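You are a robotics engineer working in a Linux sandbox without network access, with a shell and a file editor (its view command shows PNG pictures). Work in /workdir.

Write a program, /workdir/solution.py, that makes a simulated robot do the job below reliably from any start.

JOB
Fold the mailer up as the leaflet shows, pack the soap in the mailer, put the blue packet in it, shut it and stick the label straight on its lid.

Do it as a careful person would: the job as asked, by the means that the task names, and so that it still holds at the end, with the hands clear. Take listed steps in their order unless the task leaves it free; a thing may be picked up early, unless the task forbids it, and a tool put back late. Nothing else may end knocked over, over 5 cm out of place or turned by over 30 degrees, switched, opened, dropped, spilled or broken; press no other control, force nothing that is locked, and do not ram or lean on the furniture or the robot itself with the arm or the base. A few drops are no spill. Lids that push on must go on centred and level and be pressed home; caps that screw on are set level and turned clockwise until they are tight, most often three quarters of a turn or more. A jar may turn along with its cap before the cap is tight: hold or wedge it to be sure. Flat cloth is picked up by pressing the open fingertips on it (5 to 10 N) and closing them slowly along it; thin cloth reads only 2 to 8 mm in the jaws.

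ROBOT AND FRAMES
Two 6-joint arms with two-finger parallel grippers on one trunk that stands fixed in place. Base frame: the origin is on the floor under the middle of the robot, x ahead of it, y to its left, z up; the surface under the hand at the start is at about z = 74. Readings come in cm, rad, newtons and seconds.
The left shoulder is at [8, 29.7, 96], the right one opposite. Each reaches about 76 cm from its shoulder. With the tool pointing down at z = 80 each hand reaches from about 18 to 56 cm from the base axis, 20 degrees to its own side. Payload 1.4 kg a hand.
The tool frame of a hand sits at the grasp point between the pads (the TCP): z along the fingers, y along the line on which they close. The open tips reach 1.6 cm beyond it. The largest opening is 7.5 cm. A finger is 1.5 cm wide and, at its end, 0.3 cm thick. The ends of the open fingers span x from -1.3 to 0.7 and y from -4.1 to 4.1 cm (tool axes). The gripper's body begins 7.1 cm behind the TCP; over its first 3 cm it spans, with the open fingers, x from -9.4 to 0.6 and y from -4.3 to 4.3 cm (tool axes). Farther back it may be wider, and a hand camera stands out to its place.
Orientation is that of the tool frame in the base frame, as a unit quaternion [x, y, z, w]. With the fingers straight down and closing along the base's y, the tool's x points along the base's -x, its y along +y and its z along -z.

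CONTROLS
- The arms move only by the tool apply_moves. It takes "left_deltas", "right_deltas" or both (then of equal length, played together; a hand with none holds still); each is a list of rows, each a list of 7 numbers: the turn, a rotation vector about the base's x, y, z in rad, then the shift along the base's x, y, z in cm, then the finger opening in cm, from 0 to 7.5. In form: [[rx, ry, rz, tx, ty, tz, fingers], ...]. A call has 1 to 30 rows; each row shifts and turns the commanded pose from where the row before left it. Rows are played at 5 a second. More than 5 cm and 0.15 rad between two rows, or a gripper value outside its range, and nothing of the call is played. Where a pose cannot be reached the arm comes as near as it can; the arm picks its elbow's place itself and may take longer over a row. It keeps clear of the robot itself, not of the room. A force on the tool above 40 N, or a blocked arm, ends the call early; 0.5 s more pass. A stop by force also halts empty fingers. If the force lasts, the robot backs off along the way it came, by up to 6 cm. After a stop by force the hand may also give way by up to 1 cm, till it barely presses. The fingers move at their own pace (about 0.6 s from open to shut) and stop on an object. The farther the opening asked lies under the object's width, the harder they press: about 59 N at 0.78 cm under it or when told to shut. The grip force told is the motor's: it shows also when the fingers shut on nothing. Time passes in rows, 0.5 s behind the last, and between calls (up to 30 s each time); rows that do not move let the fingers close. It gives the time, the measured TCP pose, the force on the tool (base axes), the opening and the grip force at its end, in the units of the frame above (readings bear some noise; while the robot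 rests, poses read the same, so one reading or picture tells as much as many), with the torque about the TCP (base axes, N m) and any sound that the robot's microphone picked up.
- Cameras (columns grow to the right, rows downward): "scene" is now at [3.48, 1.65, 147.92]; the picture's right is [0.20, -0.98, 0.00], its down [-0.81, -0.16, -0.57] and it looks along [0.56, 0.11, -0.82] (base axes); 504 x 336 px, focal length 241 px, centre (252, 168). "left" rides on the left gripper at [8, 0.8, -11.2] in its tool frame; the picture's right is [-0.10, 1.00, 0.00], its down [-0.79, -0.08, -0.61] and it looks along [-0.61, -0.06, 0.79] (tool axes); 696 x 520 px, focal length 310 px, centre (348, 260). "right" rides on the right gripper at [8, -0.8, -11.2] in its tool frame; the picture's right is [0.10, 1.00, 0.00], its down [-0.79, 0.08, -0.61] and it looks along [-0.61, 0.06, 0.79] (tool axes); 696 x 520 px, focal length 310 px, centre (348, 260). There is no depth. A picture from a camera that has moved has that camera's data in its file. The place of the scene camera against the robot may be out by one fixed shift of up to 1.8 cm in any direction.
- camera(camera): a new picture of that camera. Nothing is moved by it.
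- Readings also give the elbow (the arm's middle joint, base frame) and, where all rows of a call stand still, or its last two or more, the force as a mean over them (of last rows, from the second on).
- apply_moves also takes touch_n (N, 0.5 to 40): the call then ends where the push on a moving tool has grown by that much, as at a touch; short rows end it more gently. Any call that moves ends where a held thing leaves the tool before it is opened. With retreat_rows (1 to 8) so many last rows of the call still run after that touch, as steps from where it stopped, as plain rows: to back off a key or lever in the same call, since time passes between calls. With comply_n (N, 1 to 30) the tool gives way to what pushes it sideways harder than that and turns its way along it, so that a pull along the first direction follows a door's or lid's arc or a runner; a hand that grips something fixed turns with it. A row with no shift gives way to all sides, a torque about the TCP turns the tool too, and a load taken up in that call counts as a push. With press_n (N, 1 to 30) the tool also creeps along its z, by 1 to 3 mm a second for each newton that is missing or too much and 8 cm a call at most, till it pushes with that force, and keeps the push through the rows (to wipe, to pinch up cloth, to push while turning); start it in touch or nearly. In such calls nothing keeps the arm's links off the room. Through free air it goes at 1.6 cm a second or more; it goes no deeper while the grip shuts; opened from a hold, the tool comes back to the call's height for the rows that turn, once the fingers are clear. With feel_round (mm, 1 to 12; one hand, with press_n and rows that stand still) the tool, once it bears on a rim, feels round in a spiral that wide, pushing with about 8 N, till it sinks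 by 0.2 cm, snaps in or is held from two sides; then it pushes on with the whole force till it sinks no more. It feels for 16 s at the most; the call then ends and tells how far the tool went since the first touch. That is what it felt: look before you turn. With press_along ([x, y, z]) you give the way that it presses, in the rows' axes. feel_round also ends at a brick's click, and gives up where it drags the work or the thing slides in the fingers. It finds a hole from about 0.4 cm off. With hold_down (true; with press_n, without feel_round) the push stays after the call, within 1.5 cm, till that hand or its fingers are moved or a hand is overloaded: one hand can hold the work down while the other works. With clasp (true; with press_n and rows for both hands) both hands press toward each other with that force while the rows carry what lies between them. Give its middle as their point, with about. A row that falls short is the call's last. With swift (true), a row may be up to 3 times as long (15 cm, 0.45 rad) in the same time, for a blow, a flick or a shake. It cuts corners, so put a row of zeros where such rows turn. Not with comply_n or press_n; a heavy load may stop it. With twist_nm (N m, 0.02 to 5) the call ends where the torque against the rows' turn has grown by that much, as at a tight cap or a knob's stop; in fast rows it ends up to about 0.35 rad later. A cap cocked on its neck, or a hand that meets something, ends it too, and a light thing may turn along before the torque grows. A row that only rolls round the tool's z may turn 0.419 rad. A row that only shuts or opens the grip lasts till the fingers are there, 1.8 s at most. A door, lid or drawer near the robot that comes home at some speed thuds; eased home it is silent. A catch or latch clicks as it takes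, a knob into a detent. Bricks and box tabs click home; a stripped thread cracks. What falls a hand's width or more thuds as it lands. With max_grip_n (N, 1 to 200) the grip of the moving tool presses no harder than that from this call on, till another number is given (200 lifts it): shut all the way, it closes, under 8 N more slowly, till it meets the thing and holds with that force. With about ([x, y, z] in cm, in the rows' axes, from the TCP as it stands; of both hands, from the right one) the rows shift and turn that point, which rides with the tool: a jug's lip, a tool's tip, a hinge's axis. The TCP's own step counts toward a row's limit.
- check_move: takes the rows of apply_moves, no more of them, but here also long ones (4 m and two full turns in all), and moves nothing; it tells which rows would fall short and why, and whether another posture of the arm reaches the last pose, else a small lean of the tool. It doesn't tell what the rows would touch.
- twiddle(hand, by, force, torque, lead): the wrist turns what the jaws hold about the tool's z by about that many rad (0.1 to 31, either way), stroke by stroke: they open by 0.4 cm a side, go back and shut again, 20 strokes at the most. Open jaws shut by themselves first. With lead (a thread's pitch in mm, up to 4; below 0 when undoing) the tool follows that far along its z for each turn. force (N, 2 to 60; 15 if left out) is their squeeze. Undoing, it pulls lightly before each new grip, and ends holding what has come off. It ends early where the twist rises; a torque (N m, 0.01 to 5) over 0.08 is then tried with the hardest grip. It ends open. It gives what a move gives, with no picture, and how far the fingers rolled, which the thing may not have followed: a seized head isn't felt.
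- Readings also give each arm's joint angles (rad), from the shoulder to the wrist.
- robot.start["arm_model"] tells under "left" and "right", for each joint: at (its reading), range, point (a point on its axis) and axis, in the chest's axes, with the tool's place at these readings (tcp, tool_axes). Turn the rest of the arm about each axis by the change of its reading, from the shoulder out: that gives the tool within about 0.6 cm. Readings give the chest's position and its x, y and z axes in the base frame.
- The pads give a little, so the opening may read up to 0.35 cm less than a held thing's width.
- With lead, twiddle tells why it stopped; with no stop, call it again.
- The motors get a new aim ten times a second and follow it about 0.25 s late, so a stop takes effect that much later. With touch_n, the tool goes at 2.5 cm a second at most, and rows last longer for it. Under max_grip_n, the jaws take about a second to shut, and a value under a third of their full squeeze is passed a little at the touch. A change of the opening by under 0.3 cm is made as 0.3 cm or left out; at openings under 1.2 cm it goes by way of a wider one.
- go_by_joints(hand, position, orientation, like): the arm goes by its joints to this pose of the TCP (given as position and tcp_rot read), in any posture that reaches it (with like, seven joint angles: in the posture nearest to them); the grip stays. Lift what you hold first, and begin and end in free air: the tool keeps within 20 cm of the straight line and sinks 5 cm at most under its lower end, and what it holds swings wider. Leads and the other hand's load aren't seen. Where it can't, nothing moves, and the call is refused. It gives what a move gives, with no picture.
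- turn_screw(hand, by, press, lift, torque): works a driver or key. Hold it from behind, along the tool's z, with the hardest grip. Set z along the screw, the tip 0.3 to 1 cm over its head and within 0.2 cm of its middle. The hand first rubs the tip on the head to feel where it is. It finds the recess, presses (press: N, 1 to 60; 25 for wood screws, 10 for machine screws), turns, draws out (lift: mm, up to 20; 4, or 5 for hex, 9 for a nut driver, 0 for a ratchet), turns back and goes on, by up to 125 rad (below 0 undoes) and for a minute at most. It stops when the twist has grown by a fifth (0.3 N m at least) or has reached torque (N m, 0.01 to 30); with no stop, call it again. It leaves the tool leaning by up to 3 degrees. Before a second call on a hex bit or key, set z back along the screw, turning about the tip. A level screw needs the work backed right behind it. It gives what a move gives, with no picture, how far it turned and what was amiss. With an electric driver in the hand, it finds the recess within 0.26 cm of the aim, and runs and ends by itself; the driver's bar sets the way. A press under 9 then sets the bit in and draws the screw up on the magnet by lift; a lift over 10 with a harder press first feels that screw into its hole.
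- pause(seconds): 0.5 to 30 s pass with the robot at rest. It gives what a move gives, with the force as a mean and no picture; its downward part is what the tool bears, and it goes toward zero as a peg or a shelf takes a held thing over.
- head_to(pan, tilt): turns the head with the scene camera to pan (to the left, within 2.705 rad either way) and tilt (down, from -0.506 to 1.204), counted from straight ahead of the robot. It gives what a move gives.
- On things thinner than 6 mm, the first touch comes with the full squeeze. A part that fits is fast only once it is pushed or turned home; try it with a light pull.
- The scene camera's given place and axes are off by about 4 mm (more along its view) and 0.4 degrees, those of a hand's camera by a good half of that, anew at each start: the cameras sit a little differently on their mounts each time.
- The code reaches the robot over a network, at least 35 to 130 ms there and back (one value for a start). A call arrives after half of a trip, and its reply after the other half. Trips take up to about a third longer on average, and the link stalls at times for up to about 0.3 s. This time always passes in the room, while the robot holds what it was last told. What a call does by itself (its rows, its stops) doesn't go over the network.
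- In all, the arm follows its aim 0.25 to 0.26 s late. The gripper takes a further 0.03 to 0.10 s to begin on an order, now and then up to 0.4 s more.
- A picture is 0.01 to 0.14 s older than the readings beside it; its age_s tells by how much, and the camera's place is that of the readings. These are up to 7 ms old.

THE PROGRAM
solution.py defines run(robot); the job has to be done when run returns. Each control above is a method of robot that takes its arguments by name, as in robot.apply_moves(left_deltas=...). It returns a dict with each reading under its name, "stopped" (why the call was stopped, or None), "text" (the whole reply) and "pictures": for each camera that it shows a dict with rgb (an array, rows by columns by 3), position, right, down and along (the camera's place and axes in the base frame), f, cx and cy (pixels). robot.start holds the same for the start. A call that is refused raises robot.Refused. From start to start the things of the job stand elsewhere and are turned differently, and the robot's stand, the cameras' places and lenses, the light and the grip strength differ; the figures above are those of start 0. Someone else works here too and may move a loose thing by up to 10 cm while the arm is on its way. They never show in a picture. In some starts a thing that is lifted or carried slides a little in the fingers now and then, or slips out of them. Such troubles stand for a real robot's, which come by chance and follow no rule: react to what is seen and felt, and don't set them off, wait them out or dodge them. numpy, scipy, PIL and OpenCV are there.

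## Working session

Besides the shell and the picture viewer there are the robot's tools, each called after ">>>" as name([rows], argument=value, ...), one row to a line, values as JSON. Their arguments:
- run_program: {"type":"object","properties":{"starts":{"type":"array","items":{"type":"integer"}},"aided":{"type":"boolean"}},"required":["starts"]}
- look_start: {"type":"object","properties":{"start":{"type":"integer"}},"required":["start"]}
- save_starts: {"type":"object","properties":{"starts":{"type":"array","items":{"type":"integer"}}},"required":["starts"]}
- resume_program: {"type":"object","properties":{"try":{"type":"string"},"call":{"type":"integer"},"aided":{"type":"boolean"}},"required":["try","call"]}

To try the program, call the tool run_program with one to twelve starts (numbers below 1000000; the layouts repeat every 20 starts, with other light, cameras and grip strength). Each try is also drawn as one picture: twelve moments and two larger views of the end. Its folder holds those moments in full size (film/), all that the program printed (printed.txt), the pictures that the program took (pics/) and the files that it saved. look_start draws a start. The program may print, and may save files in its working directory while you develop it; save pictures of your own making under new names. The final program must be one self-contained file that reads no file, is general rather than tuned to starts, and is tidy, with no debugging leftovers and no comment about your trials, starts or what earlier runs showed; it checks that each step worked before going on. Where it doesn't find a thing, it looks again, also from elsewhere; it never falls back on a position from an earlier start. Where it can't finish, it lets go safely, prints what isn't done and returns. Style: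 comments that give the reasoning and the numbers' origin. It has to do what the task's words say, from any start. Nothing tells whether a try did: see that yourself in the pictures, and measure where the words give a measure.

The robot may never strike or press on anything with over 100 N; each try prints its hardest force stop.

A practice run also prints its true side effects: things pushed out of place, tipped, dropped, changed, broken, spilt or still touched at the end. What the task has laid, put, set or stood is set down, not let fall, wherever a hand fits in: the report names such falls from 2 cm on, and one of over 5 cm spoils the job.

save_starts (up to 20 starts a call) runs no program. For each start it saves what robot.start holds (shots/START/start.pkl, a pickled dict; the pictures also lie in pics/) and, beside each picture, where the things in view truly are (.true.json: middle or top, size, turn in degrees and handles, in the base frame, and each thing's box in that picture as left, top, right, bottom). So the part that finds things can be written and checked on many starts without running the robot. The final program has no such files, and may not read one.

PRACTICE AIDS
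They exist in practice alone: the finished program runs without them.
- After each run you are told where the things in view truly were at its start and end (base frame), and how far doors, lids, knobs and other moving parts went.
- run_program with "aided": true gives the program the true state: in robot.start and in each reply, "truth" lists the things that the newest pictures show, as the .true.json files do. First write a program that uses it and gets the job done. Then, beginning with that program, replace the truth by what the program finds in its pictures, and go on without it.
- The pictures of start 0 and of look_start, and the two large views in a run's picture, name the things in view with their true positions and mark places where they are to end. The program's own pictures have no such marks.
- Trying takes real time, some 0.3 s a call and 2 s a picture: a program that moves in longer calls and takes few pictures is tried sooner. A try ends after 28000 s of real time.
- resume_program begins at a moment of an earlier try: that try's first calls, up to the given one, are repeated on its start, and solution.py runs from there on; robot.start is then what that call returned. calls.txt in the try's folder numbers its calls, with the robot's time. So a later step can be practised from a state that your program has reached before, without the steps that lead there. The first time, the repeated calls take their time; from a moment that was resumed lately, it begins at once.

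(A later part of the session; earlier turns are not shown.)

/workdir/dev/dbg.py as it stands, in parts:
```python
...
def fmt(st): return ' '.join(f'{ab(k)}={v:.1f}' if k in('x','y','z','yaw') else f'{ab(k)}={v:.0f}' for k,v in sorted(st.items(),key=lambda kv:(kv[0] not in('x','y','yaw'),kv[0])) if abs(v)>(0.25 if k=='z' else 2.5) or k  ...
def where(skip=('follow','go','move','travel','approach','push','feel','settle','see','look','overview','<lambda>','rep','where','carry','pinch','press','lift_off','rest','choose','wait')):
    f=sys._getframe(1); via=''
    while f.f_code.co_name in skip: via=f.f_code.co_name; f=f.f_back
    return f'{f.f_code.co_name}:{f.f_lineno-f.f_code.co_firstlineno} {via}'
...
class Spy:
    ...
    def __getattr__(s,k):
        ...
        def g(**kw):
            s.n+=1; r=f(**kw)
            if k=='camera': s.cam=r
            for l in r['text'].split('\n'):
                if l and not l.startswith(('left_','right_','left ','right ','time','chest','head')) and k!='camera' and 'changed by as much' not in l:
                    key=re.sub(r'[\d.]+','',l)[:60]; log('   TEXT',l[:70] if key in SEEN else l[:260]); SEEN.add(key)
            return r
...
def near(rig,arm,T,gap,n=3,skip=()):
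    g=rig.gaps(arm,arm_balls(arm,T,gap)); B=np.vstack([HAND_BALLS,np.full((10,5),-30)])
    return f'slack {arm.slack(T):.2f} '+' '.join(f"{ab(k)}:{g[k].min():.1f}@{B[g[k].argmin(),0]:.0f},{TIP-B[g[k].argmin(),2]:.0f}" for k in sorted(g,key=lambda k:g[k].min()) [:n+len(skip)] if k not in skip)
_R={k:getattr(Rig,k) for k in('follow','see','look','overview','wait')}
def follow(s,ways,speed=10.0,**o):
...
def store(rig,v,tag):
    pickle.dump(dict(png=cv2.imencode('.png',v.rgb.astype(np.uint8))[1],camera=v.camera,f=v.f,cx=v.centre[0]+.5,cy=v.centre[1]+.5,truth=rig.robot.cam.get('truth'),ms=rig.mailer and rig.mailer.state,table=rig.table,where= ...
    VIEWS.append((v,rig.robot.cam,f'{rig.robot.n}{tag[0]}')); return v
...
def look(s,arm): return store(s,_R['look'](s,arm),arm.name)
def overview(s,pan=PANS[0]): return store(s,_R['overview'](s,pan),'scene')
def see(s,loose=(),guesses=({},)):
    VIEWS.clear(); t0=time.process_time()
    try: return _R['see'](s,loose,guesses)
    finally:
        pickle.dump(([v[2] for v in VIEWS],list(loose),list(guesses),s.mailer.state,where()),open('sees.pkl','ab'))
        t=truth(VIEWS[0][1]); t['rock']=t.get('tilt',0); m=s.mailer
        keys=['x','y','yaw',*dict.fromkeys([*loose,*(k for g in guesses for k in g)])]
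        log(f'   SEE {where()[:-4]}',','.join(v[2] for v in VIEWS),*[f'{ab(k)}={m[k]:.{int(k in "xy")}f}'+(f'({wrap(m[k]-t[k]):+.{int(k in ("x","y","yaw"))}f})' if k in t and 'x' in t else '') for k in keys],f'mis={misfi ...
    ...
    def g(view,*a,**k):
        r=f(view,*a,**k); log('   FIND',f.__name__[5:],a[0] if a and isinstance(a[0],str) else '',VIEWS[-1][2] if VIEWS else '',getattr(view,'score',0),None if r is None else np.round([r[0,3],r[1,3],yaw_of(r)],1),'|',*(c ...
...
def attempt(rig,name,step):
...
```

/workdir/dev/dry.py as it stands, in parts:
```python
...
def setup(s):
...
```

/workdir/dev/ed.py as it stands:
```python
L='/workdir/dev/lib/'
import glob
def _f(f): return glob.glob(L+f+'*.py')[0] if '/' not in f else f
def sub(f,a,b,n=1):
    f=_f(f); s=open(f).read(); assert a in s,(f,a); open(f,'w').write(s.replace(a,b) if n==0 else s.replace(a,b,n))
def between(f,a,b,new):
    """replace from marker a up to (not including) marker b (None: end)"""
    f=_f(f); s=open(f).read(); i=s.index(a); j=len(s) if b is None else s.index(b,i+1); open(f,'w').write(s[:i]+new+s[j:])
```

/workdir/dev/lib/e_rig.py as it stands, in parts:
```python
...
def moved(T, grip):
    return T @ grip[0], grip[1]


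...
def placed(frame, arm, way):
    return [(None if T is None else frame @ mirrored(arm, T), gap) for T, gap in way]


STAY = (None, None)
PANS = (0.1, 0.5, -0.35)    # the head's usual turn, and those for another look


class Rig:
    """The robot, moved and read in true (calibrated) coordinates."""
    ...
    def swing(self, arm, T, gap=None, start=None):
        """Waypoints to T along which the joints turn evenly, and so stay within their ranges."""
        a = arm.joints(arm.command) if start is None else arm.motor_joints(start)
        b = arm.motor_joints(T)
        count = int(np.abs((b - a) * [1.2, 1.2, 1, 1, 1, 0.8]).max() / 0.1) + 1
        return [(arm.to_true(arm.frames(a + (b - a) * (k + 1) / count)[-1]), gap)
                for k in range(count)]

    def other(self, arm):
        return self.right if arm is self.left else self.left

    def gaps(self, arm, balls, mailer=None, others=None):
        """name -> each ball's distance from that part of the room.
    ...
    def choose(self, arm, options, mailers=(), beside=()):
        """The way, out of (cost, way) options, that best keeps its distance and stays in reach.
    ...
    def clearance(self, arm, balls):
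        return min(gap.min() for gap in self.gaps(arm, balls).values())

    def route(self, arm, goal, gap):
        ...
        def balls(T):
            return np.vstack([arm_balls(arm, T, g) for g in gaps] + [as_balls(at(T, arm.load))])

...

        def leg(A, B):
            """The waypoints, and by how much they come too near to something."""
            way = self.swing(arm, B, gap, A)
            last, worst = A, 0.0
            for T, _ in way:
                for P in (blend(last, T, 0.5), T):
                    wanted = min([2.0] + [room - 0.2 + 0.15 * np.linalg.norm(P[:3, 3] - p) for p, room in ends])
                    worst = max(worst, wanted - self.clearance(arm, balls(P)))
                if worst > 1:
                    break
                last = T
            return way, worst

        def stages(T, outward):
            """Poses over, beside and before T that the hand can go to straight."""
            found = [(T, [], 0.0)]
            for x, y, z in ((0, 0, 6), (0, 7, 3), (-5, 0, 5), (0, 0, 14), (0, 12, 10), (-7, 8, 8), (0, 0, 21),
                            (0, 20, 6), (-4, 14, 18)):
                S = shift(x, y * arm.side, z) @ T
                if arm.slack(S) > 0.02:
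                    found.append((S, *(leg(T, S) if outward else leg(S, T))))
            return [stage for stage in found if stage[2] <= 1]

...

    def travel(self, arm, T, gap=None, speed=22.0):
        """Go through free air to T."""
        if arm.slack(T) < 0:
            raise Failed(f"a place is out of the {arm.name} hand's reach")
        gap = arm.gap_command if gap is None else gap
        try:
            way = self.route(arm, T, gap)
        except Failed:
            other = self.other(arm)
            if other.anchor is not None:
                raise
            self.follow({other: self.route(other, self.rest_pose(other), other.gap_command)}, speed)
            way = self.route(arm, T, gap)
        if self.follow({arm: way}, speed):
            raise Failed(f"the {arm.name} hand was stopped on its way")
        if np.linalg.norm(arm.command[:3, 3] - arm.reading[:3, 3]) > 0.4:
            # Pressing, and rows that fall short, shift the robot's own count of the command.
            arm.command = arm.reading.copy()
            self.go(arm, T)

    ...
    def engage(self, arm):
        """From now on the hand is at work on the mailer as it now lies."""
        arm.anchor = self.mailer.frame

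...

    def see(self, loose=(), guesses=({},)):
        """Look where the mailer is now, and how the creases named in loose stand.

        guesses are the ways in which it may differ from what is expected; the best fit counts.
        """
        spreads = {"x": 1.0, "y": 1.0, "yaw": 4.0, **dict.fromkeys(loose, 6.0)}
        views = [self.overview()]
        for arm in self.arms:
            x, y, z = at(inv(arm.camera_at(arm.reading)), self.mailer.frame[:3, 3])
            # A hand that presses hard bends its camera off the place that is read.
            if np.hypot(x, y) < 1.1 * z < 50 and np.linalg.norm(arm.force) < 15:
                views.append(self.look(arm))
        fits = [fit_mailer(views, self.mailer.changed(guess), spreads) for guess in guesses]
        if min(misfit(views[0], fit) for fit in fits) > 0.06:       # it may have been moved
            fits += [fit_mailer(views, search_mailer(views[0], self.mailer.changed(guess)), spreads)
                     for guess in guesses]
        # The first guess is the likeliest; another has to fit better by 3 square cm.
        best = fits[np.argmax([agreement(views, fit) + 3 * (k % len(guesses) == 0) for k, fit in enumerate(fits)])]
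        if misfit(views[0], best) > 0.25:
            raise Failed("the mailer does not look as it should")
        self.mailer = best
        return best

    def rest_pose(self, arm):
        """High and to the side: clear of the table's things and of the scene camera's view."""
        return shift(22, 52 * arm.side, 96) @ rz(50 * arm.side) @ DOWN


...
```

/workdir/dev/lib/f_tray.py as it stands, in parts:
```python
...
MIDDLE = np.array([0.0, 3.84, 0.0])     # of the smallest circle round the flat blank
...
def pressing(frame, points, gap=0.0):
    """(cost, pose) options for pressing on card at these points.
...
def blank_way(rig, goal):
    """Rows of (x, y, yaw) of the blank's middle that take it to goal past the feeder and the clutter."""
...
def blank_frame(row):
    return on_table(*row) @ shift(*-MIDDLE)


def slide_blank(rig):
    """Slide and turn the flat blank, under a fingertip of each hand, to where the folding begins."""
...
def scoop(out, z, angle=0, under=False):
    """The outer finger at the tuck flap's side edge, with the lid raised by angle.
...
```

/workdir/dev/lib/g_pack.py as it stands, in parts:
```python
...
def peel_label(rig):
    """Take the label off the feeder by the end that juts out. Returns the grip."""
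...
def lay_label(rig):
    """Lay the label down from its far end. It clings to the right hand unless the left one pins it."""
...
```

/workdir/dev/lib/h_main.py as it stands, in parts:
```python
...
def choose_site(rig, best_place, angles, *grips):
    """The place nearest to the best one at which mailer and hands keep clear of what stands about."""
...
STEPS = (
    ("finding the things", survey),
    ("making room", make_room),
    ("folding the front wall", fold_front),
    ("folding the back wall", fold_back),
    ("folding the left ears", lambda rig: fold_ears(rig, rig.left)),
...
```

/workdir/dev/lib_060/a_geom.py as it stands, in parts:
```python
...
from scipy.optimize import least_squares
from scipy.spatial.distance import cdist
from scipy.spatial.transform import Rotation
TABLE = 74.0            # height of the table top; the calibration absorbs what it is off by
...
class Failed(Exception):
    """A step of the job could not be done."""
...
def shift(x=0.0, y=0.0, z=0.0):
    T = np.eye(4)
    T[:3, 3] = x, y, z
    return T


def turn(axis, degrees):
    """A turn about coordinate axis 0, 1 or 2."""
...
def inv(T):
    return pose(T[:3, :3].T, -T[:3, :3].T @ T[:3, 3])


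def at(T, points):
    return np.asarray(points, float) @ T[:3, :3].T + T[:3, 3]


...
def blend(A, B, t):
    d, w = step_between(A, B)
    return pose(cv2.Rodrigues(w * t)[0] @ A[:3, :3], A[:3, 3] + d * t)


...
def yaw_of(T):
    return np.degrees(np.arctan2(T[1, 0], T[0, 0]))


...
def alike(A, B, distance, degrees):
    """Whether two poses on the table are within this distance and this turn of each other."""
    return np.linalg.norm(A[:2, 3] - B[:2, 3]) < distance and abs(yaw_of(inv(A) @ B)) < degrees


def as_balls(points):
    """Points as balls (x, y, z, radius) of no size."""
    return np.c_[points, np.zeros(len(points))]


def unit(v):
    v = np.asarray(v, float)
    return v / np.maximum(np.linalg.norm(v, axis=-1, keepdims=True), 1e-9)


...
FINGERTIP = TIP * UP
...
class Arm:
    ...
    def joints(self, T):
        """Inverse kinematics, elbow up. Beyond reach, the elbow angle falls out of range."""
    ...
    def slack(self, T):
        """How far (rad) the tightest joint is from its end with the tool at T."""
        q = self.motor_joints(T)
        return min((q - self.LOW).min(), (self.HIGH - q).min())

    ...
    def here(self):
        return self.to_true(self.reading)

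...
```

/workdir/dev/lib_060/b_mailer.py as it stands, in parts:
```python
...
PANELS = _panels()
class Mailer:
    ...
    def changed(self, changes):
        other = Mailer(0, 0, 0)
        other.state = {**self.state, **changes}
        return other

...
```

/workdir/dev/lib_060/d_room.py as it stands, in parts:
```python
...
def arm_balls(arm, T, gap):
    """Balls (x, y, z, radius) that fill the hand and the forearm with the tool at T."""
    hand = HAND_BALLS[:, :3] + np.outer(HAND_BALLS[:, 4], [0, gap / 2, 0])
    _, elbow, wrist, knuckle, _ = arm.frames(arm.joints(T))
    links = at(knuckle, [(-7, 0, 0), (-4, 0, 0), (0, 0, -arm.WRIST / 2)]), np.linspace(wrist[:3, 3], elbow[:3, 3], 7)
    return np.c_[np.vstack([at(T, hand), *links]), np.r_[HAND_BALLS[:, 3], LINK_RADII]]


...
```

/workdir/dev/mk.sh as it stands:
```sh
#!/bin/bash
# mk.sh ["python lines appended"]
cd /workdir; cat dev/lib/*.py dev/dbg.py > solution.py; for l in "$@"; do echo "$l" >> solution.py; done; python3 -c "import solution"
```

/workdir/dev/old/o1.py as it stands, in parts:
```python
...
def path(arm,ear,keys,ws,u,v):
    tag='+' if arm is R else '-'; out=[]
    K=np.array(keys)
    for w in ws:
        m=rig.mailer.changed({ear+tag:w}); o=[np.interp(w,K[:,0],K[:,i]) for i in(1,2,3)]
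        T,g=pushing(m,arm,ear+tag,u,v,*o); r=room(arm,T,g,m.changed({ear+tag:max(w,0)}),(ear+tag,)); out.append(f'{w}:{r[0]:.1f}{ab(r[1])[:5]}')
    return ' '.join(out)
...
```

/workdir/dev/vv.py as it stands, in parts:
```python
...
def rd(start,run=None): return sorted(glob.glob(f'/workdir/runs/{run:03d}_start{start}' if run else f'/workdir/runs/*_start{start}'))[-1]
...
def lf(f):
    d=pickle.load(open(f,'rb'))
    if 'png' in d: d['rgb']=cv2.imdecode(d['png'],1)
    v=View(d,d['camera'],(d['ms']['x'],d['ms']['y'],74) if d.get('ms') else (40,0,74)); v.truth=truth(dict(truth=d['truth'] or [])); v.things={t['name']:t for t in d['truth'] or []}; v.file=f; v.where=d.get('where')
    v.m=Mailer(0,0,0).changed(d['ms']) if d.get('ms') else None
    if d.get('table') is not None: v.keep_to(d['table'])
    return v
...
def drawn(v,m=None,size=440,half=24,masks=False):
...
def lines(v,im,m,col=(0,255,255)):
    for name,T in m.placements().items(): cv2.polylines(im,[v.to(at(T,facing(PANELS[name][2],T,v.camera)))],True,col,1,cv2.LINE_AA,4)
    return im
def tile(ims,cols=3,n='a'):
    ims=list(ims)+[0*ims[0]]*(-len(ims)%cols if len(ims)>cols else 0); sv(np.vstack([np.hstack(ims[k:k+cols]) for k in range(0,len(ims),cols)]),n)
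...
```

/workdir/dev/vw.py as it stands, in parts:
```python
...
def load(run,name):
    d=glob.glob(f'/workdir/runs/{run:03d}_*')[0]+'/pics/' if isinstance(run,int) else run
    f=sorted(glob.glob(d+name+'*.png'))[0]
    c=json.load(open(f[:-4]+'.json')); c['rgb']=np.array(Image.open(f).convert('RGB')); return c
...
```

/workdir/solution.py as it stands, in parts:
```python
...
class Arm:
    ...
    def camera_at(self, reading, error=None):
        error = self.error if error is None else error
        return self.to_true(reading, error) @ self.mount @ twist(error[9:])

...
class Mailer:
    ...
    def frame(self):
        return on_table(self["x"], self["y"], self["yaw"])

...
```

View /workdir/v/a.png

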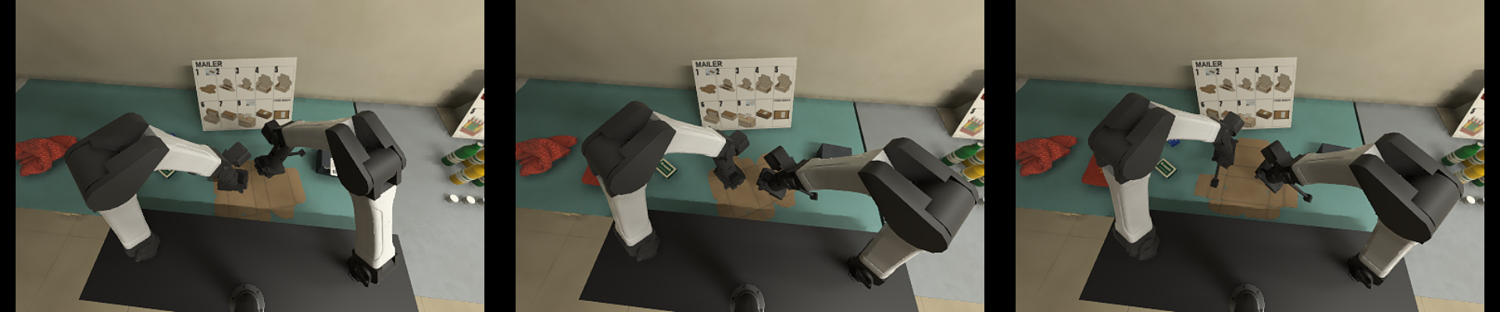

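```bash
cd /workdir; cat > /tmp/e5.py <<'EOF'
import sys; sys.path.insert(0,'/workdir/dev')
from ed import *
between('f_','def slide_blank(rig):','def scoop(','''def slide_blank(rig):
    """Slide and turn the flat blank, under a fingertip of each hand, to where the folding begins."""
    goal = rig.sites["lift"]
    for _ in range(15):
        off = inv(goal) @ rig.mailer.frame
        if np.linalg.norm(at(off, MIDDLE) - MIDDLE) < 1.5 and abs(yaw_of(off)) < 5:
            return
        rows = blank_way(rig, goal)
        rows = rows[:max(np.count_nonzero(np.abs(rows[:, 2] - rows[0, 2]) < 55), 2)]
        while not drag(rig, rows):
            if len(rows) == 2:
                raise Failed("the blank is out of reach")
            rows = rows[:2 * len(rows) // 3]
    raise Failed("the blank does not follow the hands")


# A pressed panel rubs on the table at its corners, so only the small ones follow a fingertip round a turn.
SMALL_PANELS = np.array([(end * x, y, 0) for end in (1, -1)
                         for x, y in ((11, -7.5), (12, 0), (17.5, 0), (11, 7.5), (10, 16))])


def leading(way):
    """Aim ahead of each waypoint by what the soft wrist trails as it drags: up to 2.4 cm."""
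    steps = np.diff([at(T, FINGERTIP) for T, _ in way], axis=0)
    lags = np.interp(np.cumsum(np.linalg.norm(steps, axis=1)), [0, 0.6, 4.3], [0, 1.2, 2.4])
    return [moved(shift(*lag * unit(step)), grip) for grip, step, lag in zip(way[1:], steps, lags)]


def drag(rig, rows):
    """One stroke along these rows, if the hands can make it."""
    frames = [blank_frame(rows[k]) for k in np.unique(np.linspace(0, len(rows) - 1, 7).round().astype(int))]
    mailers = [rig.mailer.moved(frame) for frame in frames]
    midway = blend(frames[0], frames[-1], 0.5)
    ways, points = {}, SMALL_PANELS
    for arm in rig.arms:
        handy = 38, rows[:, 1].mean() + 13 * arm.side, TABLE
        nearest = points[np.argsort(np.linalg.norm(at(midway, points) - handy, axis=1))[:3], :2]
        options = [(cost, [(shift(z=0.3) @ frame @ T, 0) for frame in frames]) for cost, T in pressing(np.eye(4), nearest)]
        try:
            ways[arm] = rig.choose(arm, [(cost, way[:1] + leading(way)) for cost, way in options],
                                   mailers, ways.get(rig.left, ()))
        except Failed:
            return False
        points = points[np.linalg.norm(at(frames[0], points) - ways[arm][0][0][:3, 3], axis=1) > 18]
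    for arm in rig.arms:
        rig.travel(arm, shift(z=2.7) @ ways[arm][0][0], 0)
        rig.engage(arm)
    if alike(rig.see().frame, frames[0], 1, 3):         # else it has been moved meanwhile
        rig.follow({arm: way[:1] for arm, way in ways.items()})
        rig.follow({arm: [STAY] * 5 + way[1:] + [STAY] for arm, way in ways.items()}, 4,
                   press_n=5, press_along=[0, 0, -1])
        rig.follow({arm: [(shift(z=3) @ arm.here, 0)] for arm in rig.arms})
        rig.see(guesses=[mailer.state for mailer in mailers[::-3]])
    for arm in rig.arms:
        arm.command, arm.anchor = arm.reading.copy(), None
    return True


''')
EOF
python3 /tmp/e5.py; (dev/dry 12 8 0 2 4 6 10 > /tmp/d1.txt & sleep 3; dev/dry 1 5 15 17 19 7 16 > /tmp/d2.txt; wait); cat /tmp/d1.txt /tmp/d2.txt
```

```text
LAYOUT 12 0s lift=34,5,-60 walls=34,5,-99 ears-=39,4,-90 ears+=39,4,-90 side+=39,4,-86 side-=39,4,-90 pack=39,4,-52 flaps=39,4,-90 wing=39,4,-90 shut=40,6,-90
   aside soap [32. 39.]
   aside packet [50. 38.]
   !! right feeder -0.3 drag:20 follow
   !! right feeder -0.3 drag:21 follow
!! TROUBLE 9 no free way for the left hand ['<lambda>', 'pack', 'travel', 'route'] 
   end 478 cpu 35s
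LAYOUT 8 2s lift=32,3,-56 walls=30,-5,-91 ears-=39,8,-90 ears+=39,4,-90 side+=39,8,-82 side-=39,4,-90 pack=39,4,-52 flaps=39,4,-90 wing=39,4,-90 shut=40,6,-90
   aside packet [50. 40.]
   !! left thing 1 -0.2 fold_flap:8 move
   end 752 cpu 32s
LAYOUT 0 1s lift=34,5,-60 walls=34,5,-99 ears-=39,4,-90 ears+=39,8,-86 side+=38,2,-90 side-=39,4,-90 pack=39,4,-52 flaps=39,4,-90 wing=39,4,-90 shut=40,6,-90
   drawn packet
   end 702 cpu 17s
LAYOUT 2 0s lift=34,5,-60 walls=34,5,-99 ears-=39,4,-90 ears+=39,8,-90 side+=38,4,-86 side-=39,4,-90 pack=39,4,-52 flaps=39,4,-90 wing=39,4,-90 shut=40,6,-90
   aside packet [41. 42.]
   end 697 cpu 15s
LAYOUT 4 3s lift=34,9,-64 walls=34,9,-99 ears-=39,10,-90 ears+=39,18,-90 side+=35,18,-70 side-=39,4,-90 pack=38,10,-52 flaps=39,4,-90 wing=39,4,-90 shut=40,6,-90
!! TROUBLE 9 no free way for the left hand ['<lambda>', 'pack', 'travel', 'route'] 
   end 401 cpu 13s
LAYOUT 6 0s lift=34,5,-60 walls=34,5,-99 ears-=39,4,-90 ears+=39,4,-90 side+=38,4,-86 side-=39,4,-90 pack=39,4,-52 flaps=39,4,-90 wing=39,4,-90 shut=40,6,-90
   aside soap [28. 34.]
!! TROUBLE 13 no free way for the left hand ['lay_label', 'travel', 'route'] 
   end 706 cpu 17s
LAYOUT 10 0s lift=34,5,-60 walls=34,5,-99 ears-=39,4,-90 ears+=39,4,-90 side+=38,4,-86 side-=39,4,-90 pack=39,4,-52 flaps=39,4,-90 wing=39,4,-90 shut=40,6,-90
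   aside soap [28. 34.]
   aside packet [25. 45.]
!! TROUBLE 13 no free way for the left hand ['lay_label', 'travel', 'route'] 
   end 704 cpu 20s
LAYOUT 1 1s lift=32,7,-56 walls=30,11,-95 ears-=39,6,-90 ears+=39,8,-90 side+=39,12,-78 side-=39,4,-90 pack=39,4,-52 flaps=39,6,-86 wing=39,6,-90 shut=40,6,-90
   aside packet [47. 44.]
   !! right thing 1 -0.2 fold_flap:8 move
   end 734 cpu 26s
LAYOUT 5 0s lift=34,5,-60 walls=34,5,-99 ears-=39,4,-90 ears+=39,4,-90 side+=38,4,-90 side-=39,4,-90 pack=39,4,-52 flaps=39,4,-90 wing=39,4,-90 shut=40,6,-90
   aside packet [32. 40.]
   end 738 cpu 19s
LAYOUT 15 3s lift=34,11,-60 walls=32,17,-99 ears-=39,6,-90 ears+=39,20,-90 side+=35,14,-78 side-=39,4,-90 pack=39,4,-52 flaps=39,4,-90 wing=39,4,-90 shut=40,6,-90
   aside soap [24. 43.]
   aside packet [50. 43.]
   end 715 cpu 20s
LAYOUT 17 8s lift=30,15,-52 walls=30,13,-87 ears-=38,16,-90 ears+=42,24,-98 side+=38,18,-70 side-=39,6,-90 pack=40,8,-52 flaps=31,4,-86 wing=37,10,-90 shut=38,10,-90
   aside soap [29. 46.]
   aside packet [45. 53.]
   end 733 cpu 23s
LAYOUT 19 1s lift=34,5,-60 walls=34,5,-99 ears-=39,4,-90 ears+=39,4,-90 side+=41,4,-78 side-=39,4,-90 pack=39,4,-52 flaps=39,4,-90 wing=39,4,-90 shut=40,6,-90
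   aside soap [30. 38.]
   aside packet [43. 42.]
   !! right feeder -0.2 peel_label:27 move
   end 747 cpu 22s
LAYOUT 7 1s lift=34,5,-60 walls=34,7,-99 ears-=39,4,-90 ears+=39,12,-86 side+=38,2,-90 side-=39,4,-90 pack=39,6,-52 flaps=39,4,-90 wing=39,4,-90 shut=40,6,-90
   drawn packet
!! TROUBLE 9 no free way for the left hand ['<lambda>', 'pack', 'travel', 'route'] 
   end 417 cpu 11s
LAYOUT 16 0s lift=34,5,-60 walls=34,5,-95 ears-=39,4,-90 ears+=39,4,-90 side+=39,4,-86 side-=39,4,-90 pack=39,4,-52 flaps=39,4,-90 wing=39,4,-90 shut=40,6,-90
   aside soap [30. 38.]
   end 741 cpu 16s
```

```bash
cd /workdir; cat > /tmp/t5.py <<'EOF'
import sys; sys.path.insert(0,'/workdir/dev')
from dry import *
S.DRY=1
R=Rig.route
def route(s,arm,goal,gap):
    try: return R(s,arm,goal,gap)
    except Failed as e:
        print('  FAIL',e,where(('route','travel','where')))
        for T in (arm.aim,goal):
            print('    ',T[:3,3].round(),T[:3,2].round(1),arm.joints(T),near(s,arm,T,gap),'load',*[f'{k}:{g.min():.1f}' for k,g in s.gaps(arm,as_balls(at(T,arm.load))).items() if len(g) and g.min()<2])
        o=s.other(arm); print('     other',o.here[:3,3].round(),o.here[:3,2].round(1))
        raise
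Rig.route=route
for s in map(int,sys.argv[1:]):
    rig=setup(s); rig.sites={name:choose_site(rig,*stage) for name,stage in stages(rig).items()}
    for name,step in STEPS[1:]:
        if not attempt(rig,name,step): break
EOF
export OMP_NUM_THREADS=1 OPENBLAS_NUM_THREADS=1; python3 /tmp/t5.py 4 7 > /tmp/d1.txt & python3 /tmp/t5.py 6 10 > /tmp/d2.txt; wait; cat /tmp/d1.txt /tmp/d2.txt
```

```text
  FAIL no free way for the left hand pack:9 travel
     [52. 37. 80.] [ 0.1 -0.2 -1. ] [-0.15  0.84  1.34  0.88  1.32 -1.47] slack 0.64 table:4.1@1,0 thing 2:14.8@9,14 inner-:15.2@-8,10 load
     [39.  6. 85.] [ 0.2 -0.2 -1. ] [ 0.65  0.55  1.66  0.67  1.55 -0.27] slack 0.87 tuck:2.2@-1,10 wing+:3.8@-3,10 lid:3.8@-1,10 load
     other [ 22. -52.  96.] [ 0. -0. -1.]
  FAIL no free way for the left hand pack:9 travel
     [52. 37. 80.] [ 0.1 -0.2 -1. ] [-0.15  0.84  1.34  0.88  1.32 -1.47] slack 0.64 table:4.1@1,0 thing 2:14.8@9,14 inner-:15.2@-8,10 load
     [39.  6. 85.] [ 0.2 -0.2 -1. ] [ 0.65  0.55  1.66  0.67  1.55 -0.27] slack 0.87 tuck:2.2@-1,10 wing+:3.8@-3,10 lid:3.8@-1,10 load
     other [ 22. -52.  96.] [ 0. -0. -1.]
!! TROUBLE 9 no free way for the left hand ['<lambda>', 'pack', 'travel', 'route', 'route'] 
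   drawn packet
  FAIL no free way for the left hand pack:9 travel
     [60. 32. 80.] [ 0. -0. -1.] [ 0.05  1.15  0.79  1.16  1.56 -1.86] slack 0.23 table:4.2@1,0 thing 1:4.9@-30,32 lid:13.5@-30,32 load
     [41.  2. 84.] [ 0.  0. -1.] [ 0.72  0.98  0.93  1.23  1.62 -0.18] slack 0.36 tuck:2.2@-1,10 wing+:3.4@-1,10 lid:3.7@-1,10 load
     other [ 22. -52.  96.] [-0.  0. -1.]
  FAIL no free way for the left hand pack:9 travel
     [60. 32. 80.] [ 0. -0. -1.] [ 0.05  1.15  0.79  1.16  1.56 -1.86] slack 0.23 table:4.2@1,0 thing 1:4.9@-30,32 lid:13.5@-30,32 load
     [41.  2. 84.] [ 0.  0. -1.] [ 0.72  0.98  0.93  1.23  1.62 -0.18] slack 0.36 tuck:2.2@-1,10 wing+:3.4@-1,10 lid:3.7@-1,10 load
     other [ 22. -52.  96.] [-0.  0. -1.]
!! TROUBLE 9 no free way for the left hand ['<lambda>', 'pack', 'travel', 'route', 'route'] 
   aside soap [28. 34.]
  FAIL no free way for the left hand lay_label:15 travel
     [39.  4. 95.] [ 0. -0. -1.] [ 0.78  0.52  1.29  1.32  1.57 -1.84] slack 0.17 arm:0.9@-8,10 lid:13.5@-1,0 tuck:13.9@-1,0 load
     [43.  9. 86.] [-0.3 -0.4 -0.9] [ 0.41  0.87  1.06  1.35  1.09 -1.31] slack 0.12 arm:1.9@-30,32 lid:5.0@1,0 back:5.5@1,0 load
     other [38.  5. 87.] [ 0.8 -0.3 -0.6]
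!! TROUBLE 13 no free way for the left hand ['lay_label', 'travel', 'route', 'route'] 
   aside soap [28. 34.]
   aside packet [25. 45.]
  FAIL no free way for the left hand lay_label:15 travel
     [39.  4. 95.] [ 0. -0. -1.] [ 0.78  0.52  1.3   1.32  1.57 -1.84] slack 0.17 arm:0.9@-8,10 lid:13.5@-1,0 tuck:13.9@-1,0 load
     [43.  9. 86.] [-0.3 -0.4 -0.9] [ 0.41  0.87  1.06  1.35  1.09 -1.31] slack 0.12 arm:1.9@-30,32 lid:5.0@1,0 back:5.5@1,0 load
     other [38.  5. 87.] [ 0.8 -0.3 -0.6]
!! TROUBLE 13 no free way for the left hand ['lay_label', 'travel', 'route', 'route'] 
```

```bash
cd /workdir; cat > /tmp/e6.py <<'EOF'
import sys; sys.path.insert(0,'/workdir/dev')
from ed import *
between('e_','        def stages(T, outward):','    def travel(','''        # The shortest path by poses round the ends and the middle; a leg is checked once it is on it.
        poses = [shift(x, y * arm.side, z) @ blend(start, goal, t) for t in (0, 0.5, 1) for x, y, z in DETOURS]
        poses = [start, goal] + [T for T in poses + [self.rest_pose(arm)]
                                 if arm.slack(T) > 0.02 and shortfall(T) < 1]
        places = np.array([T[:3, 3] for T in poses])
        lengths, legs = cdist(places, places) + 2, {}
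        while True:
            total, before = dijkstra(lengths, indices=0, return_predecessors=True)
            if np.isinf(total[1]):
                raise Failed(f"no free way for the {arm.name} hand")
            path = [(before[1], 1)]
            while path[0][0]:
                path.insert(0, (before[path[0][0]], path[0][0]))
            if all(pair in legs for pair in path):
                return [waypoint for pair in path for waypoint in legs[pair]]
            for a, b in set(path) - set(legs):
                legs[a, b], worst = leg(poses[a], poses[b])
                lengths[a, b] += 50 * worst if worst <= 1 else np.inf

''')
between('e_','        def leg(A, B):','        # The shortest path','''        def shortfall(T):
            """By how much the hand is too near to something: 2 cm are wanted, but less near the ends."""
            wanted = min([2.0] + [room - 0.2 + 0.15 * np.linalg.norm(T[:3, 3] - p) for p, room in ends])
            return wanted - self.clearance(arm, balls(T))

        def leg(A, B):
            """The waypoints, and the worst shortfall along them."""
            way = self.swing(arm, B, gap, A)
            last, worst = A, 0.0
            for T, _ in way:
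                last, worst = T, max(worst, shortfall(blend(last, T, 0.5)), shortfall(T))
                if worst > 1:
                    break
            return way, worst

''')
sub('e_','''STAY = (None, None)
''','''STAY = (None, None)
DETOURS = ((0, 0, 6), (0, 7, 3), (-5, 0, 5), (0, 0, 14), (0, 12, 10), (-7, 8, 8), (0, 0, 21), (0, 20, 6),
           (-4, 14, 18), (-12, 0, 14), (0, 12, 0), (6, 8, 0))       # ahead, outward and up
''')
sub('a_','from scipy.spatial.distance','from scipy.sparse.csgraph import dijkstra\nfrom scipy.spatial.distance')
EOF
python3 /tmp/e6.py; dev/mk.sh; export OMP_NUM_THREADS=1 OPENBLAS_NUM_THREADS=1; time (python3 /tmp/t5.py 4 7 12 > /tmp/d1.txt & python3 /tmp/t5.py 6 10 > /tmp/d2.txt; wait); cat /tmp/d1.txt /tmp/d2.txt; dev/lg 59 13-14 170 60 | head -40; grep -E 'SITES|BLOCKS' runs/060_start59/log.txt
```

```text
   drawn packet
   aside soap [32. 39.]
   aside packet [50. 38.]
  FAIL the arm is in the left hand's way drag:17 travel
     [43.  8. 79.] [-0.1 -0.2 -1. ] [ 0.56  0.77  1.5   0.85  1.36 -1.47] slack 0.58 wing-:3.4@1,0 table:3.7@1,0 lid:4.3@1,0 load
     [38. -2. 79.] [-0.  -0.2 -1. ] [ 0.79  0.85  1.37  0.81  1.4  -0.97] slack 0.72 arm:-2.6@-30,32 be-:3.1@1,0 table:3.4@1,0 load
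     other [ 31. -13.  79.] [ 0.1 -0.1 -1. ]
   !! right feeder -0.3 drag:20 follow
   !! right feeder -0.3 drag:21 follow
   aside soap [28. 34.]
   aside soap [28. 34.]
   aside packet [25. 45.]
STEP 13 laying the label on the lid call 518 t=866 real=1815
   FIND feeder  520s 0.89 [ 37.  -28.9 -66. ] |
   SEE peel_label:6 521s x=39.9(-0.8) y=5.6(+0.2) yaw=-90(+0.6) mis=0.013 0s |
   FIND label  523r 0.84 [ 32.8 -31.1 -70. ] |
   FIND label  525r 0.87 [ 32.8 -31.1 -70. ] |
   !! right feeder -0.2 peel_label:27 move
   TEXT stops so far: 1, the hardest at 49 N
   TEXT stopped in row 10 (right hand): the force on the tool passed its limit at 49 N (the readings are from after the stop); the commanded pose is now the measured one
!! TROUBLE 13 the right hand was stopped ['lay_label', 'peel_label', 'move'] x=40.5 y=5.4 yaw=-89.6 back=91 be+=90 be-=90 front=89 fe+=90 fe-=90 inner+=101 inner-=100 lid
   TEXT stops so far: 1, the hardest at 49 N
887 let_go:11 follow R e-0.5,-0.0,-0.5 |
   TEXT stops so far: 1, the hardest at 49 N
   TEXT stops so far: 1, the hardest at 49 N
STEP 13 laying the label on the lid call 529 t=895 real=1845
   FIND feeder  530s 0.9 [ 37.  -28.9 -66. ] |
   SEE peel_label:6 531s x=39.9 y=5.6 yaw=-90 mis=0.012 0s |
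   TEXT stops so far: 1, the hardest at 49 N
   FIND label  533r 0.83 [ 32.8 -31.1 -70. ] |
   TEXT stops so far: 1, the hardest at 49 N
   FIND label  535r 0.85 [ 32.8 -31.2 -70. ] |
   !! right feeder -0.2 peel_label:27 move
   TEXT stops so far: 1, the hardest at 49 N
907 peel_label:27 move R | label=33.7,-31.4,82.2,-70,0
   TEXT stops so far: 1, the hardest at 49 N
909 peel_label:28 move R | label=33.5,-31.4,82.5,-70,13
   TEXT stops so far: 1, the hardest at 49 N
913 peel_label:29 move R | label=31.6,-31.8,88,-70,71
   TEXT stops so far: 1, the hardest at 49 N
919 lay_label:5 travel R | label=40.9,3.4,84.6,-91,43
   TEXT stops so far: 1, the hardest at 49 N
   TEXT stops so far: 1, the hardest at 49 N
   FIND label  542l 0.68 [-0.2 -0.5  1.5] |
   SEE lay_label:7 543s,544l,545r x=40.0 y=5.8 yaw=-91 mis=0.019 0s |
   TEXT stops so far: 1, the hardest at 49 N
928 lay_label:9 travel R | label=41.4,3.5,84.5,-92,42
   TEXT stops so far: 1, the hardest at 49 N
   TEXT stops so far: 1, the hardest at 49 N
934 lay_label:16 move R | label=41.1,3.3,80.6,-93,8
   TEXT stops so far: 1, the hardest at 49 N
936 lay_label:18 follow L | lid=86 tuck=93 label=41.1,3.3,80.6,-93,2
SITES lift=34,5,-60 walls=34,5,-99 ears-=39,4,-90 ears+=39,4,-90 side+=41,4,-78 side-=39,4,-90 pack=39,4,-90 wing=39,4,-90 shut=40,6,-90
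BLOCKS feeder=37,-29,-66/12x12x8 soap=53,24,136/8x5x2 packet=31,21,126/6x4x2 thing 1=77,6,-93/44x25x30 thing 2=41,63,-93/23x24x6 thing 3=32,78,-96/4x4x6
real	1m13.572s
user	1m54.309s
sys	0m0.364s
```

```bash
cd /workdir; python3 - <<'EOF'
import sys; sys.path.insert(0,'/workdir/dev')
from ed import *
sub('/workdir/dev/dbg.py',"'time','chest','head'))","'time','chest','head','stops so far'))")
EOF
dev/lg 59 13-14 150 60 | grep -v 'stops so' | sed -n 24,75p; python3 dev/vv.py 59:60 520 525 535 542 s400 c4 h40; cat > /tmp/t6.py <<'EOF'
import sys; sys.path.insert(0,'/workdir/dev')
from dry import *
S.DRY=1
M=Rig.move
def move(s,arm,way,*a,**k):
    if sys._getframe(1).f_code.co_name=='peel_label' and len(way)==4:
        L=sys._getframe(1).f_locals; print('finger',L['grip'].finger,'skew',L['grip'].skew,'slope',L['slope'])
        for T,g in placed(arm.anchor,arm,way): print('  ',arm.joints(T),near(s,arm,T,g))
    return M(s,arm,way,*a,**k)
Rig.move=move
for s in map(int,sys.argv[1:]):
    rig=setup(s); rig.sites={name:choose_site(rig,*stage) for name,stage in stages(rig).items() if name=='shut'}
    rig.mailer=rig.mailer.moved(rig.sites['shut']).changed({k:90 for k in PANELS}); rig.blocks.pop('soap'); rig.blocks.pop('packet')
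    peel_label(rig)
EOF
python3 /tmp/t6.py 19
```

```text
936 lay_label:18 follow L | lid=86 tuck=93 label=41.1,3.3,80.6,-93,2
944 lay_label:21 move R e0.0,-0.0,0.4 | yaw=-92 lid=91 tuck=89 label=40.6,3.3,80.2,-94,1
947 lay_label:22 move R e0.6,0.0,-1.4 | x=36.5 yaw=-106 label=37.1,2.9,81.6,-108,48
957 lay_label:25 rest R e0.6,-0.1,-1.3 | label=36,3.3,79.5,-108,2
DONE x=36.5 y=5.4 yaw=-106.1 back=91 be+=90 be-=90 front=89 fe+=90 fe-=90 inner+=101 inner-=100 lid=91 rim+=80 rim-=80 side+=90 side-=88 tuck=89 wing+
STEP 14 pressing the label down call 561 t=958 real=1996
   SEE is_shut:3 563s,564l x=35.6(-1.0) y=5.9(+0.6) yaw=-107(-0.4) lid=88(-2) mis=0.000 1s |
   SEE label_on_lid:3 566s x=35.8(-0.7) y=5.6(+0.3) yaw=-106(+0.2) mis=0.000 0s |
   FIND label  567s 0.84 [  35.3    3.7 -107.8] |
1007 press_label:11 feel L F-0,-1,4 |
   SEE is_shut:3 596s,597l x=35.2(-1.3) y=5.8(+0.5) yaw=-106(+0.2) lid=76(-16) mis=0.000 1s |
   SEE label_on_lid:3 599s x=35.8(-0.7) y=5.6(+0.3) yaw=-106(+0.3) mis=0.000 0s |
   FIND label  600s 0.84 [  35.3    3.6 -107.7] |
DONE x=36.5 y=5.4 yaw=-106.1 back=91 be+=90 be-=90 front=89 fe+=90 fe-=90 inner+=101 inner-=100 lid=91 rim+=80 rim-=80 side+=90 side-=88 tuck=89 wing+
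END 1019.5 real 2088
finger -1 skew -15 slope 70
   [ 0.24 -0.27  2.84  0.2   1.79 -1.68] slack 0.21 feeder:1.0@-1,0 trunk:1.6@-8,10 table:6.9@-1,0
   [ 0.25 -0.15  2.81  0.11  1.8  -1.67] slack 0.24 feeder:-0.2@-1,0 trunk:3.0@-8,10 table:5.9@-1,0
   [ 0.25 -0.1   2.77  0.1   1.8  -1.66] slack 0.28 feeder:-0.2@-1,0 trunk:4.0@-8,10 table:5.9@-1,0
   [ 0.26 -0.13  2.71  0.19  1.8  -1.66] slack 0.33 feeder:1.0@-1,0 trunk:4.8@-8,10 table:7.3@-1,0
   !! right feeder -0.2 peel_label:27 move
```

View /workdir/v/a.png

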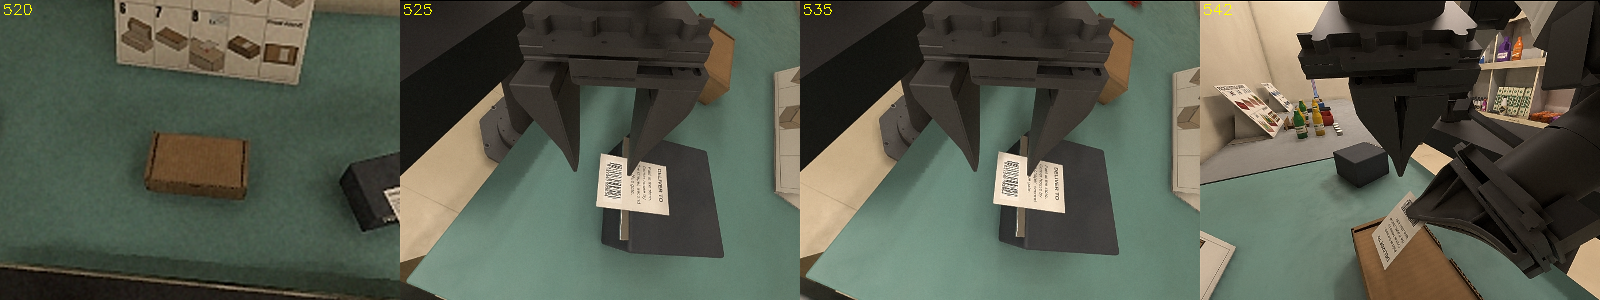

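```bash
cd /workdir; for s in 59 55 47 46 40; do echo == $s; grep -v 'stops so' runs/060_start$s/log.txt | sed -n '/lay_label:16/,/^DONE/p' | cut -c1-150 | grep -v '^DONE'; done
```

```text
== 59
934 lay_label:16 move R | label=41.1,3.3,80.6,-93,8
936 lay_label:18 follow L | lid=86 tuck=93 label=41.1,3.3,80.6,-93,2
937 lay_label:19 feel L |
938 lay_label:19 feel L |
939 lay_label:18 follow L |
941 lay_label:19 feel L |
942 lay_label:19 feel L |
942 lay_label:20 go L |
944 lay_label:21 move R e0.0,-0.0,0.4 | yaw=-92 lid=91 tuck=89 label=40.6,3.3,80.2,-94,1
947 lay_label:22 move R e0.6,0.0,-1.4 | x=36.5 yaw=-106 label=37.1,2.9,81.6,-108,48
948 lay_label:24 follow L |
957 lay_label:25 rest R e0.6,-0.1,-1.3 | label=36,3.3,79.5,-108,2
958 lay_label:25 rest R |
== 55
918 lay_label:16 move R | label=40.8,3.7,80.1,-93,3
920 lay_label:18 follow L |
921 lay_label:19 feel L |
923 lay_label:19 feel L |
924 lay_label:18 follow L |
925 lay_label:19 feel L |
926 lay_label:19 feel L |
927 lay_label:20 go L F2,-0,6 |
928 lay_label:21 move R |
931 lay_label:22 move R | label=40.5,3.7,79.4,-93,3
933 lay_label:24 follow L |
942 lay_label:25 rest R |
== 47
807 lay_label:16 move R | label=41.6,3.9,80.4,-91,0
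808 lay_label:18 follow L |
810 lay_label:19 feel L | label=41.6,3.9,80.3,-91,4
811 lay_label:19 feel L | label=41.6,3.9,80.4,-91,0
812 lay_label:18 follow L |
814 lay_label:19 feel L |
815 lay_label:19 feel L |
816 lay_label:20 go L F2,0,5 |
817 lay_label:21 move R | label=41.2,3.8,80,-91,3
821 lay_label:22 move R | label=41.1,3.8,79.4,-91,3
822 lay_label:24 follow L |
830 lay_label:25 rest R |
== 46
1040 lay_label:16 move R e-0.3,0.1,0.4 | label=39.2,3.7,80.3,-93,3
1042 lay_label:18 follow L e0.6,0.4,-0.1 |
1043 lay_label:19 feel L |
1044 lay_label:19 feel L |
1046 lay_label:18 follow L |
1047 lay_label:19 feel L |
1048 lay_label:19 feel L |
1049 lay_label:20 go L F4,1,5 |
1051 lay_label:21 move R e-0.2,0.1,0.5 | x=38.2 label=38.8,3.7,79.9,-94,3
1053 lay_label:22 move R e0.9,0.1,-1.9 | label=38.7,3.7,79.5,-94,3
1055 lay_label:24 follow L |
1063 lay_label:25 rest R e0.6,-0.0,-1.8 |
1064 lay_label:25 rest R |
== 40
914 lay_label:16 move R | label=41.8,4.2,80.4,-93,1
916 lay_label:18 follow L |
918 lay_label:19 feel L |
919 lay_label:19 feel L | lid=89 tuck=90
920 lay_label:18 follow L |
921 lay_label:19 feel L |
922 lay_label:19 feel L |
923 lay_label:20 go L |
925 lay_label:21 move R | label=41.4,4.2,80,-93,2
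927 lay_label:22 move R e1.4,-0.2,-2.6 | label=40.9,4.1,79.7,-94,6
929 lay_label:24 follow L |
937 lay_label:25 rest R e1.2,-0.1,-2.6 |
938 lay_label:25 rest R |
```

```bash
cd /workdir; grep -c DETOURS dev/lib/e_rig.py; sed -n '547,560p' runs/060_start59/calls.txt | cut -c1-220; cat > /tmp/t7.py <<'EOF'
import sys; sys.path.insert(0,'/workdir/dev')
from dry import *
S.DRY=1
M=Rig.move
def move(s,arm,way,*a,**k):
    if sys._getframe(1).f_code.co_name=='lay_label' and len(way)==2:
        L=sys._getframe(1).f_locals; l=s.left; print('finger',L['grip'].finger,'skew',L['grip'].skew,'left',l.here[:3,2].round(2),round(yaw_of(l.here)),near(s,l,l.here,0,1,PANELS),[round(s.gaps(arm,arm_balls(arm,T,g))['arm'].min(),1).item() for T,g in placed(arm.anchor,arm,L['way'])],[round(s.gaps(arm,arm_balls(arm,T,g))['trunk'].min(),1).item() for T,g in placed(arm.anchor,arm,L['way'])])
    return M(s,arm,way,*a,**k)
Rig.move=move
for s in map(int,sys.argv[1:]):
    rig=setup(s); rig.sites={name:choose_site(rig,*stage) for name,stage in stages(rig).items() if name=='shut'}
    rig.mailer=rig.mailer.moved(rig.sites['shut']).changed({k:90 for k in PANELS}); rig.blocks.pop('soap'); rig.blocks.pop('packet')
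    print(s,end=' '); lay_label(rig)
EOF
dev/mk.sh; python3 /tmp/t7.py 19 15 7 6 0 | cut -c1-260
```

```text
2
547 930.6 s apply_moves
548 934.2 s apply_moves
549 935.8 s apply_moves
550 937.1 s apply_moves
551 938.3 s apply_moves
552 939.2 s apply_moves
553 940.6 s apply_moves
554 941.7 s apply_moves
555 942.5 s apply_moves
556 943.9 s apply_moves
557 946.8 s apply_moves
558 948.4 s apply_moves
559 955.3 s apply_moves
560 956.9 s apply_moves
19    !! right feeder -0.2 peel_label:27 move
finger -1 skew -15 left [-0.3  -0.37 -0.88] 87 slack 0.41 arm:0.2@0,2 table:5.3@1,0 [-1.4, -0.5, -0.6, 2.4, 1.0] [6.6, 5.5, 4.2, 1.4, 2.1]
15 finger -1 skew -15 left [-0.3  -0.38 -0.88] 87 slack 0.39 arm:0.2@0,2 table:5.3@1,0 thing 2:6.2@9,14 [-1.4, -0.5, -0.6, 2.4, 1.0] [6.6, 5.5, 4.2, 1.4, 2.1]
7 finger -1 skew -15 left [-0.3  -0.38 -0.88] 87 slack 0.45 arm:0.2@0,2 table:5.3@1,0 [-1.4, -0.5, -0.6, 2.4, 1.0] [6.6, 5.5, 4.2, 1.4, 2.1]
6 finger -1 skew -15 left [-0.3  -0.38 -0.88] 87 slack 0.34 arm:0.2@0,2 table:5.3@1,0 [-1.4, -0.5, -0.5, 2.4, 1.0] [6.6, 5.5, 4.2, 1.4, 2.1]
0 finger -1 skew -15 left [-0.3  -0.38 -0.88] 87 slack 0.42 arm:0.2@0,2 table:5.3@1,0 [-1.4, -0.5, -0.6, 2.4, 1.0] [6.6, 5.5, 4.2, 1.4, 2.1]
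```

```bash
cd /workdir; cat > dev/resee.py <<'EOF'
"""resee.py START:RUN firstview... : redo stored see() calls with the current code and draw them"""
import sys; sys.path.insert(0,'/workdir/dev')
from vv import *
import solution as S
def sees(d):
    f=open(d+'/sees.pkl','rb')
    while True:
        try: yield pickle.load(f)
        except EOFError: return
class R(Rig):
    def __init__(s,views): s.v=views; s.mailer=views[0].m
    def views(s): return s.v
def redo(d,rec):
    vs=[lf(glob.glob(f'{d}/view_{int(t[:-1]):03d}_*')[0]) for t in rec[0]]
    return vs,S._R['see'](R(vs),rec[1],rec[2])
if __name__=='__main__':
    s,*r=map(int,sys.argv[1].split(':')); d=rd(s,*r); ims=[]
    for rec in sees(d):
        if rec[0][0][:-1] in sys.argv[2:]:
            vs,m=redo(d,rec); t=vs[0].truth
            print(rec[4],rec[0],*[f'{k}={m[k]:.1f}/{t.get(k,0):.1f}' for k in ['x','y','yaw',*dict.fromkeys([*rec[1],*(k for g in rec[2] for k in g)])]])
            for v in vs:
                im=lines(v,drawn(v,m,size=500,half=20,masks='m' in sys.argv),m); ims.append(im if 'scene' in v.file else im[::-1,::-1])
    tile(ims,3)
EOF
python3 - <<'EOF'
import sys; sys.path.insert(0,'/workdir/dev')
from ed import *
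if 'def views(self)' not in open(L+'e_rig.py').read():
    between('e_','        views = [self.overview()]','        fits = [fit_mailer','        views = self.views()\n')
    sub('e_','''    def see(self, loose''','''    def views(self):
        """Pictures of the mailer, from the head and from each hand that has it before its camera."""
        views = [self.overview()]
        for arm in self.arms:
            x, y, z = at(inv(arm.camera_at(arm.reading)), self.mailer.frame[:3, 3])
            # A hand that presses hard bends its camera off the place that is read.
            if np.hypot(x, y) < 1.1 * z < 50 and np.linalg.norm(arm.force) < 15:
                views.append(self.look(arm))
        return views

    def see(self, loose''')
    sub('/workdir/dev/dbg.py',"'see','look','overview',","'see','views','<listcomp>','look','overview',")
    sub('/workdir/dev/dbg.py',"('store','look','overview','see',","('store','look','overview','see','views',")
EOF
dev/mk.sh; python3 dev/resee.py 59:60 596; grep -n 'SEE fold_flap' runs/060_start48/log.txt | tail -8 | cut -c1-170; grep -B3 'wing did not' runs/060_start55/log.txt | cut -c1-200
```

```text
is_shut:3 see ['596s', '597l'] x=35.2/36.5 y=5.8/5.3 yaw=-106.0/-106.2 lid=75.7/91.4
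329:   SEE fold_flap:6 452s,453l,454r x=39.1(-0.8) y=3.7(-0.2) yaw=-90(+0.5) back=72(-2) mis=0.023 0s |
334:   SEE fold_flap:16 459s,460l,461r x=39.1(-0.8) y=3.7(-0.2) yaw=-89(+0.6) back=74 be+=84(+2) mis=0.024 1s |
336:   SEE fold_flap:6 463s,464l,465r x=39.0(-0.9) y=3.9(+0.0) yaw=-90(+0.3) back=76(+1) mis=0.023 0s |
341:   SEE fold_flap:16 470s,471l,472r x=39.5(-0.6) y=3.7(-0.1) yaw=-89(-0.1) back=77(+2) fe+=0(-83) mis=0.026 1s |
358:   SEE fold_flap:6 490s,491l,492r x=38.9(-0.9) y=3.8(-0.0) yaw=-90(+0.1) back=75(-0) mis=0.022 0s |
363:   SEE fold_flap:16 497s,498l,499r x=39.2(-0.6) y=3.7(-0.1) yaw=-90(-0.2) back=77(+2) fe+=0(-83) mis=0.025 1s |
380:   SEE fold_flap:6 517s,518l,519r x=38.7(-0.8) y=3.8(+0.0) yaw=-91(-0.0) back=73(-2) mis=0.021 0s |
385:   SEE fold_flap:16 524s,525l,526r x=39.0(-0.6) y=3.7(-0.1) yaw=-91(-0.1) back=75(+1) fe+=0(-85) mis=0.022 1s |
684 fold_flap:13 wait |
688 fold_flap:14 move R |
   SEE fold_flap:16 411s,412l,413r x=38.6(-0.1) y=3.7(-0.2) yaw=-93(-0.2) wing+=30(+3) mis=0.041 1s |
!! TROUBLE 10 the wing did not stay folded ['fold_flaps', 'fold_flap'] x=38.8 y=4.1 yaw=-91.9 back=89 be+=90 be-=90 front=88 fe+=90 fe-=90 inner+=98 inner-=101 rim+=81 rim-=80 side+=90 side-=90 wing+=
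```

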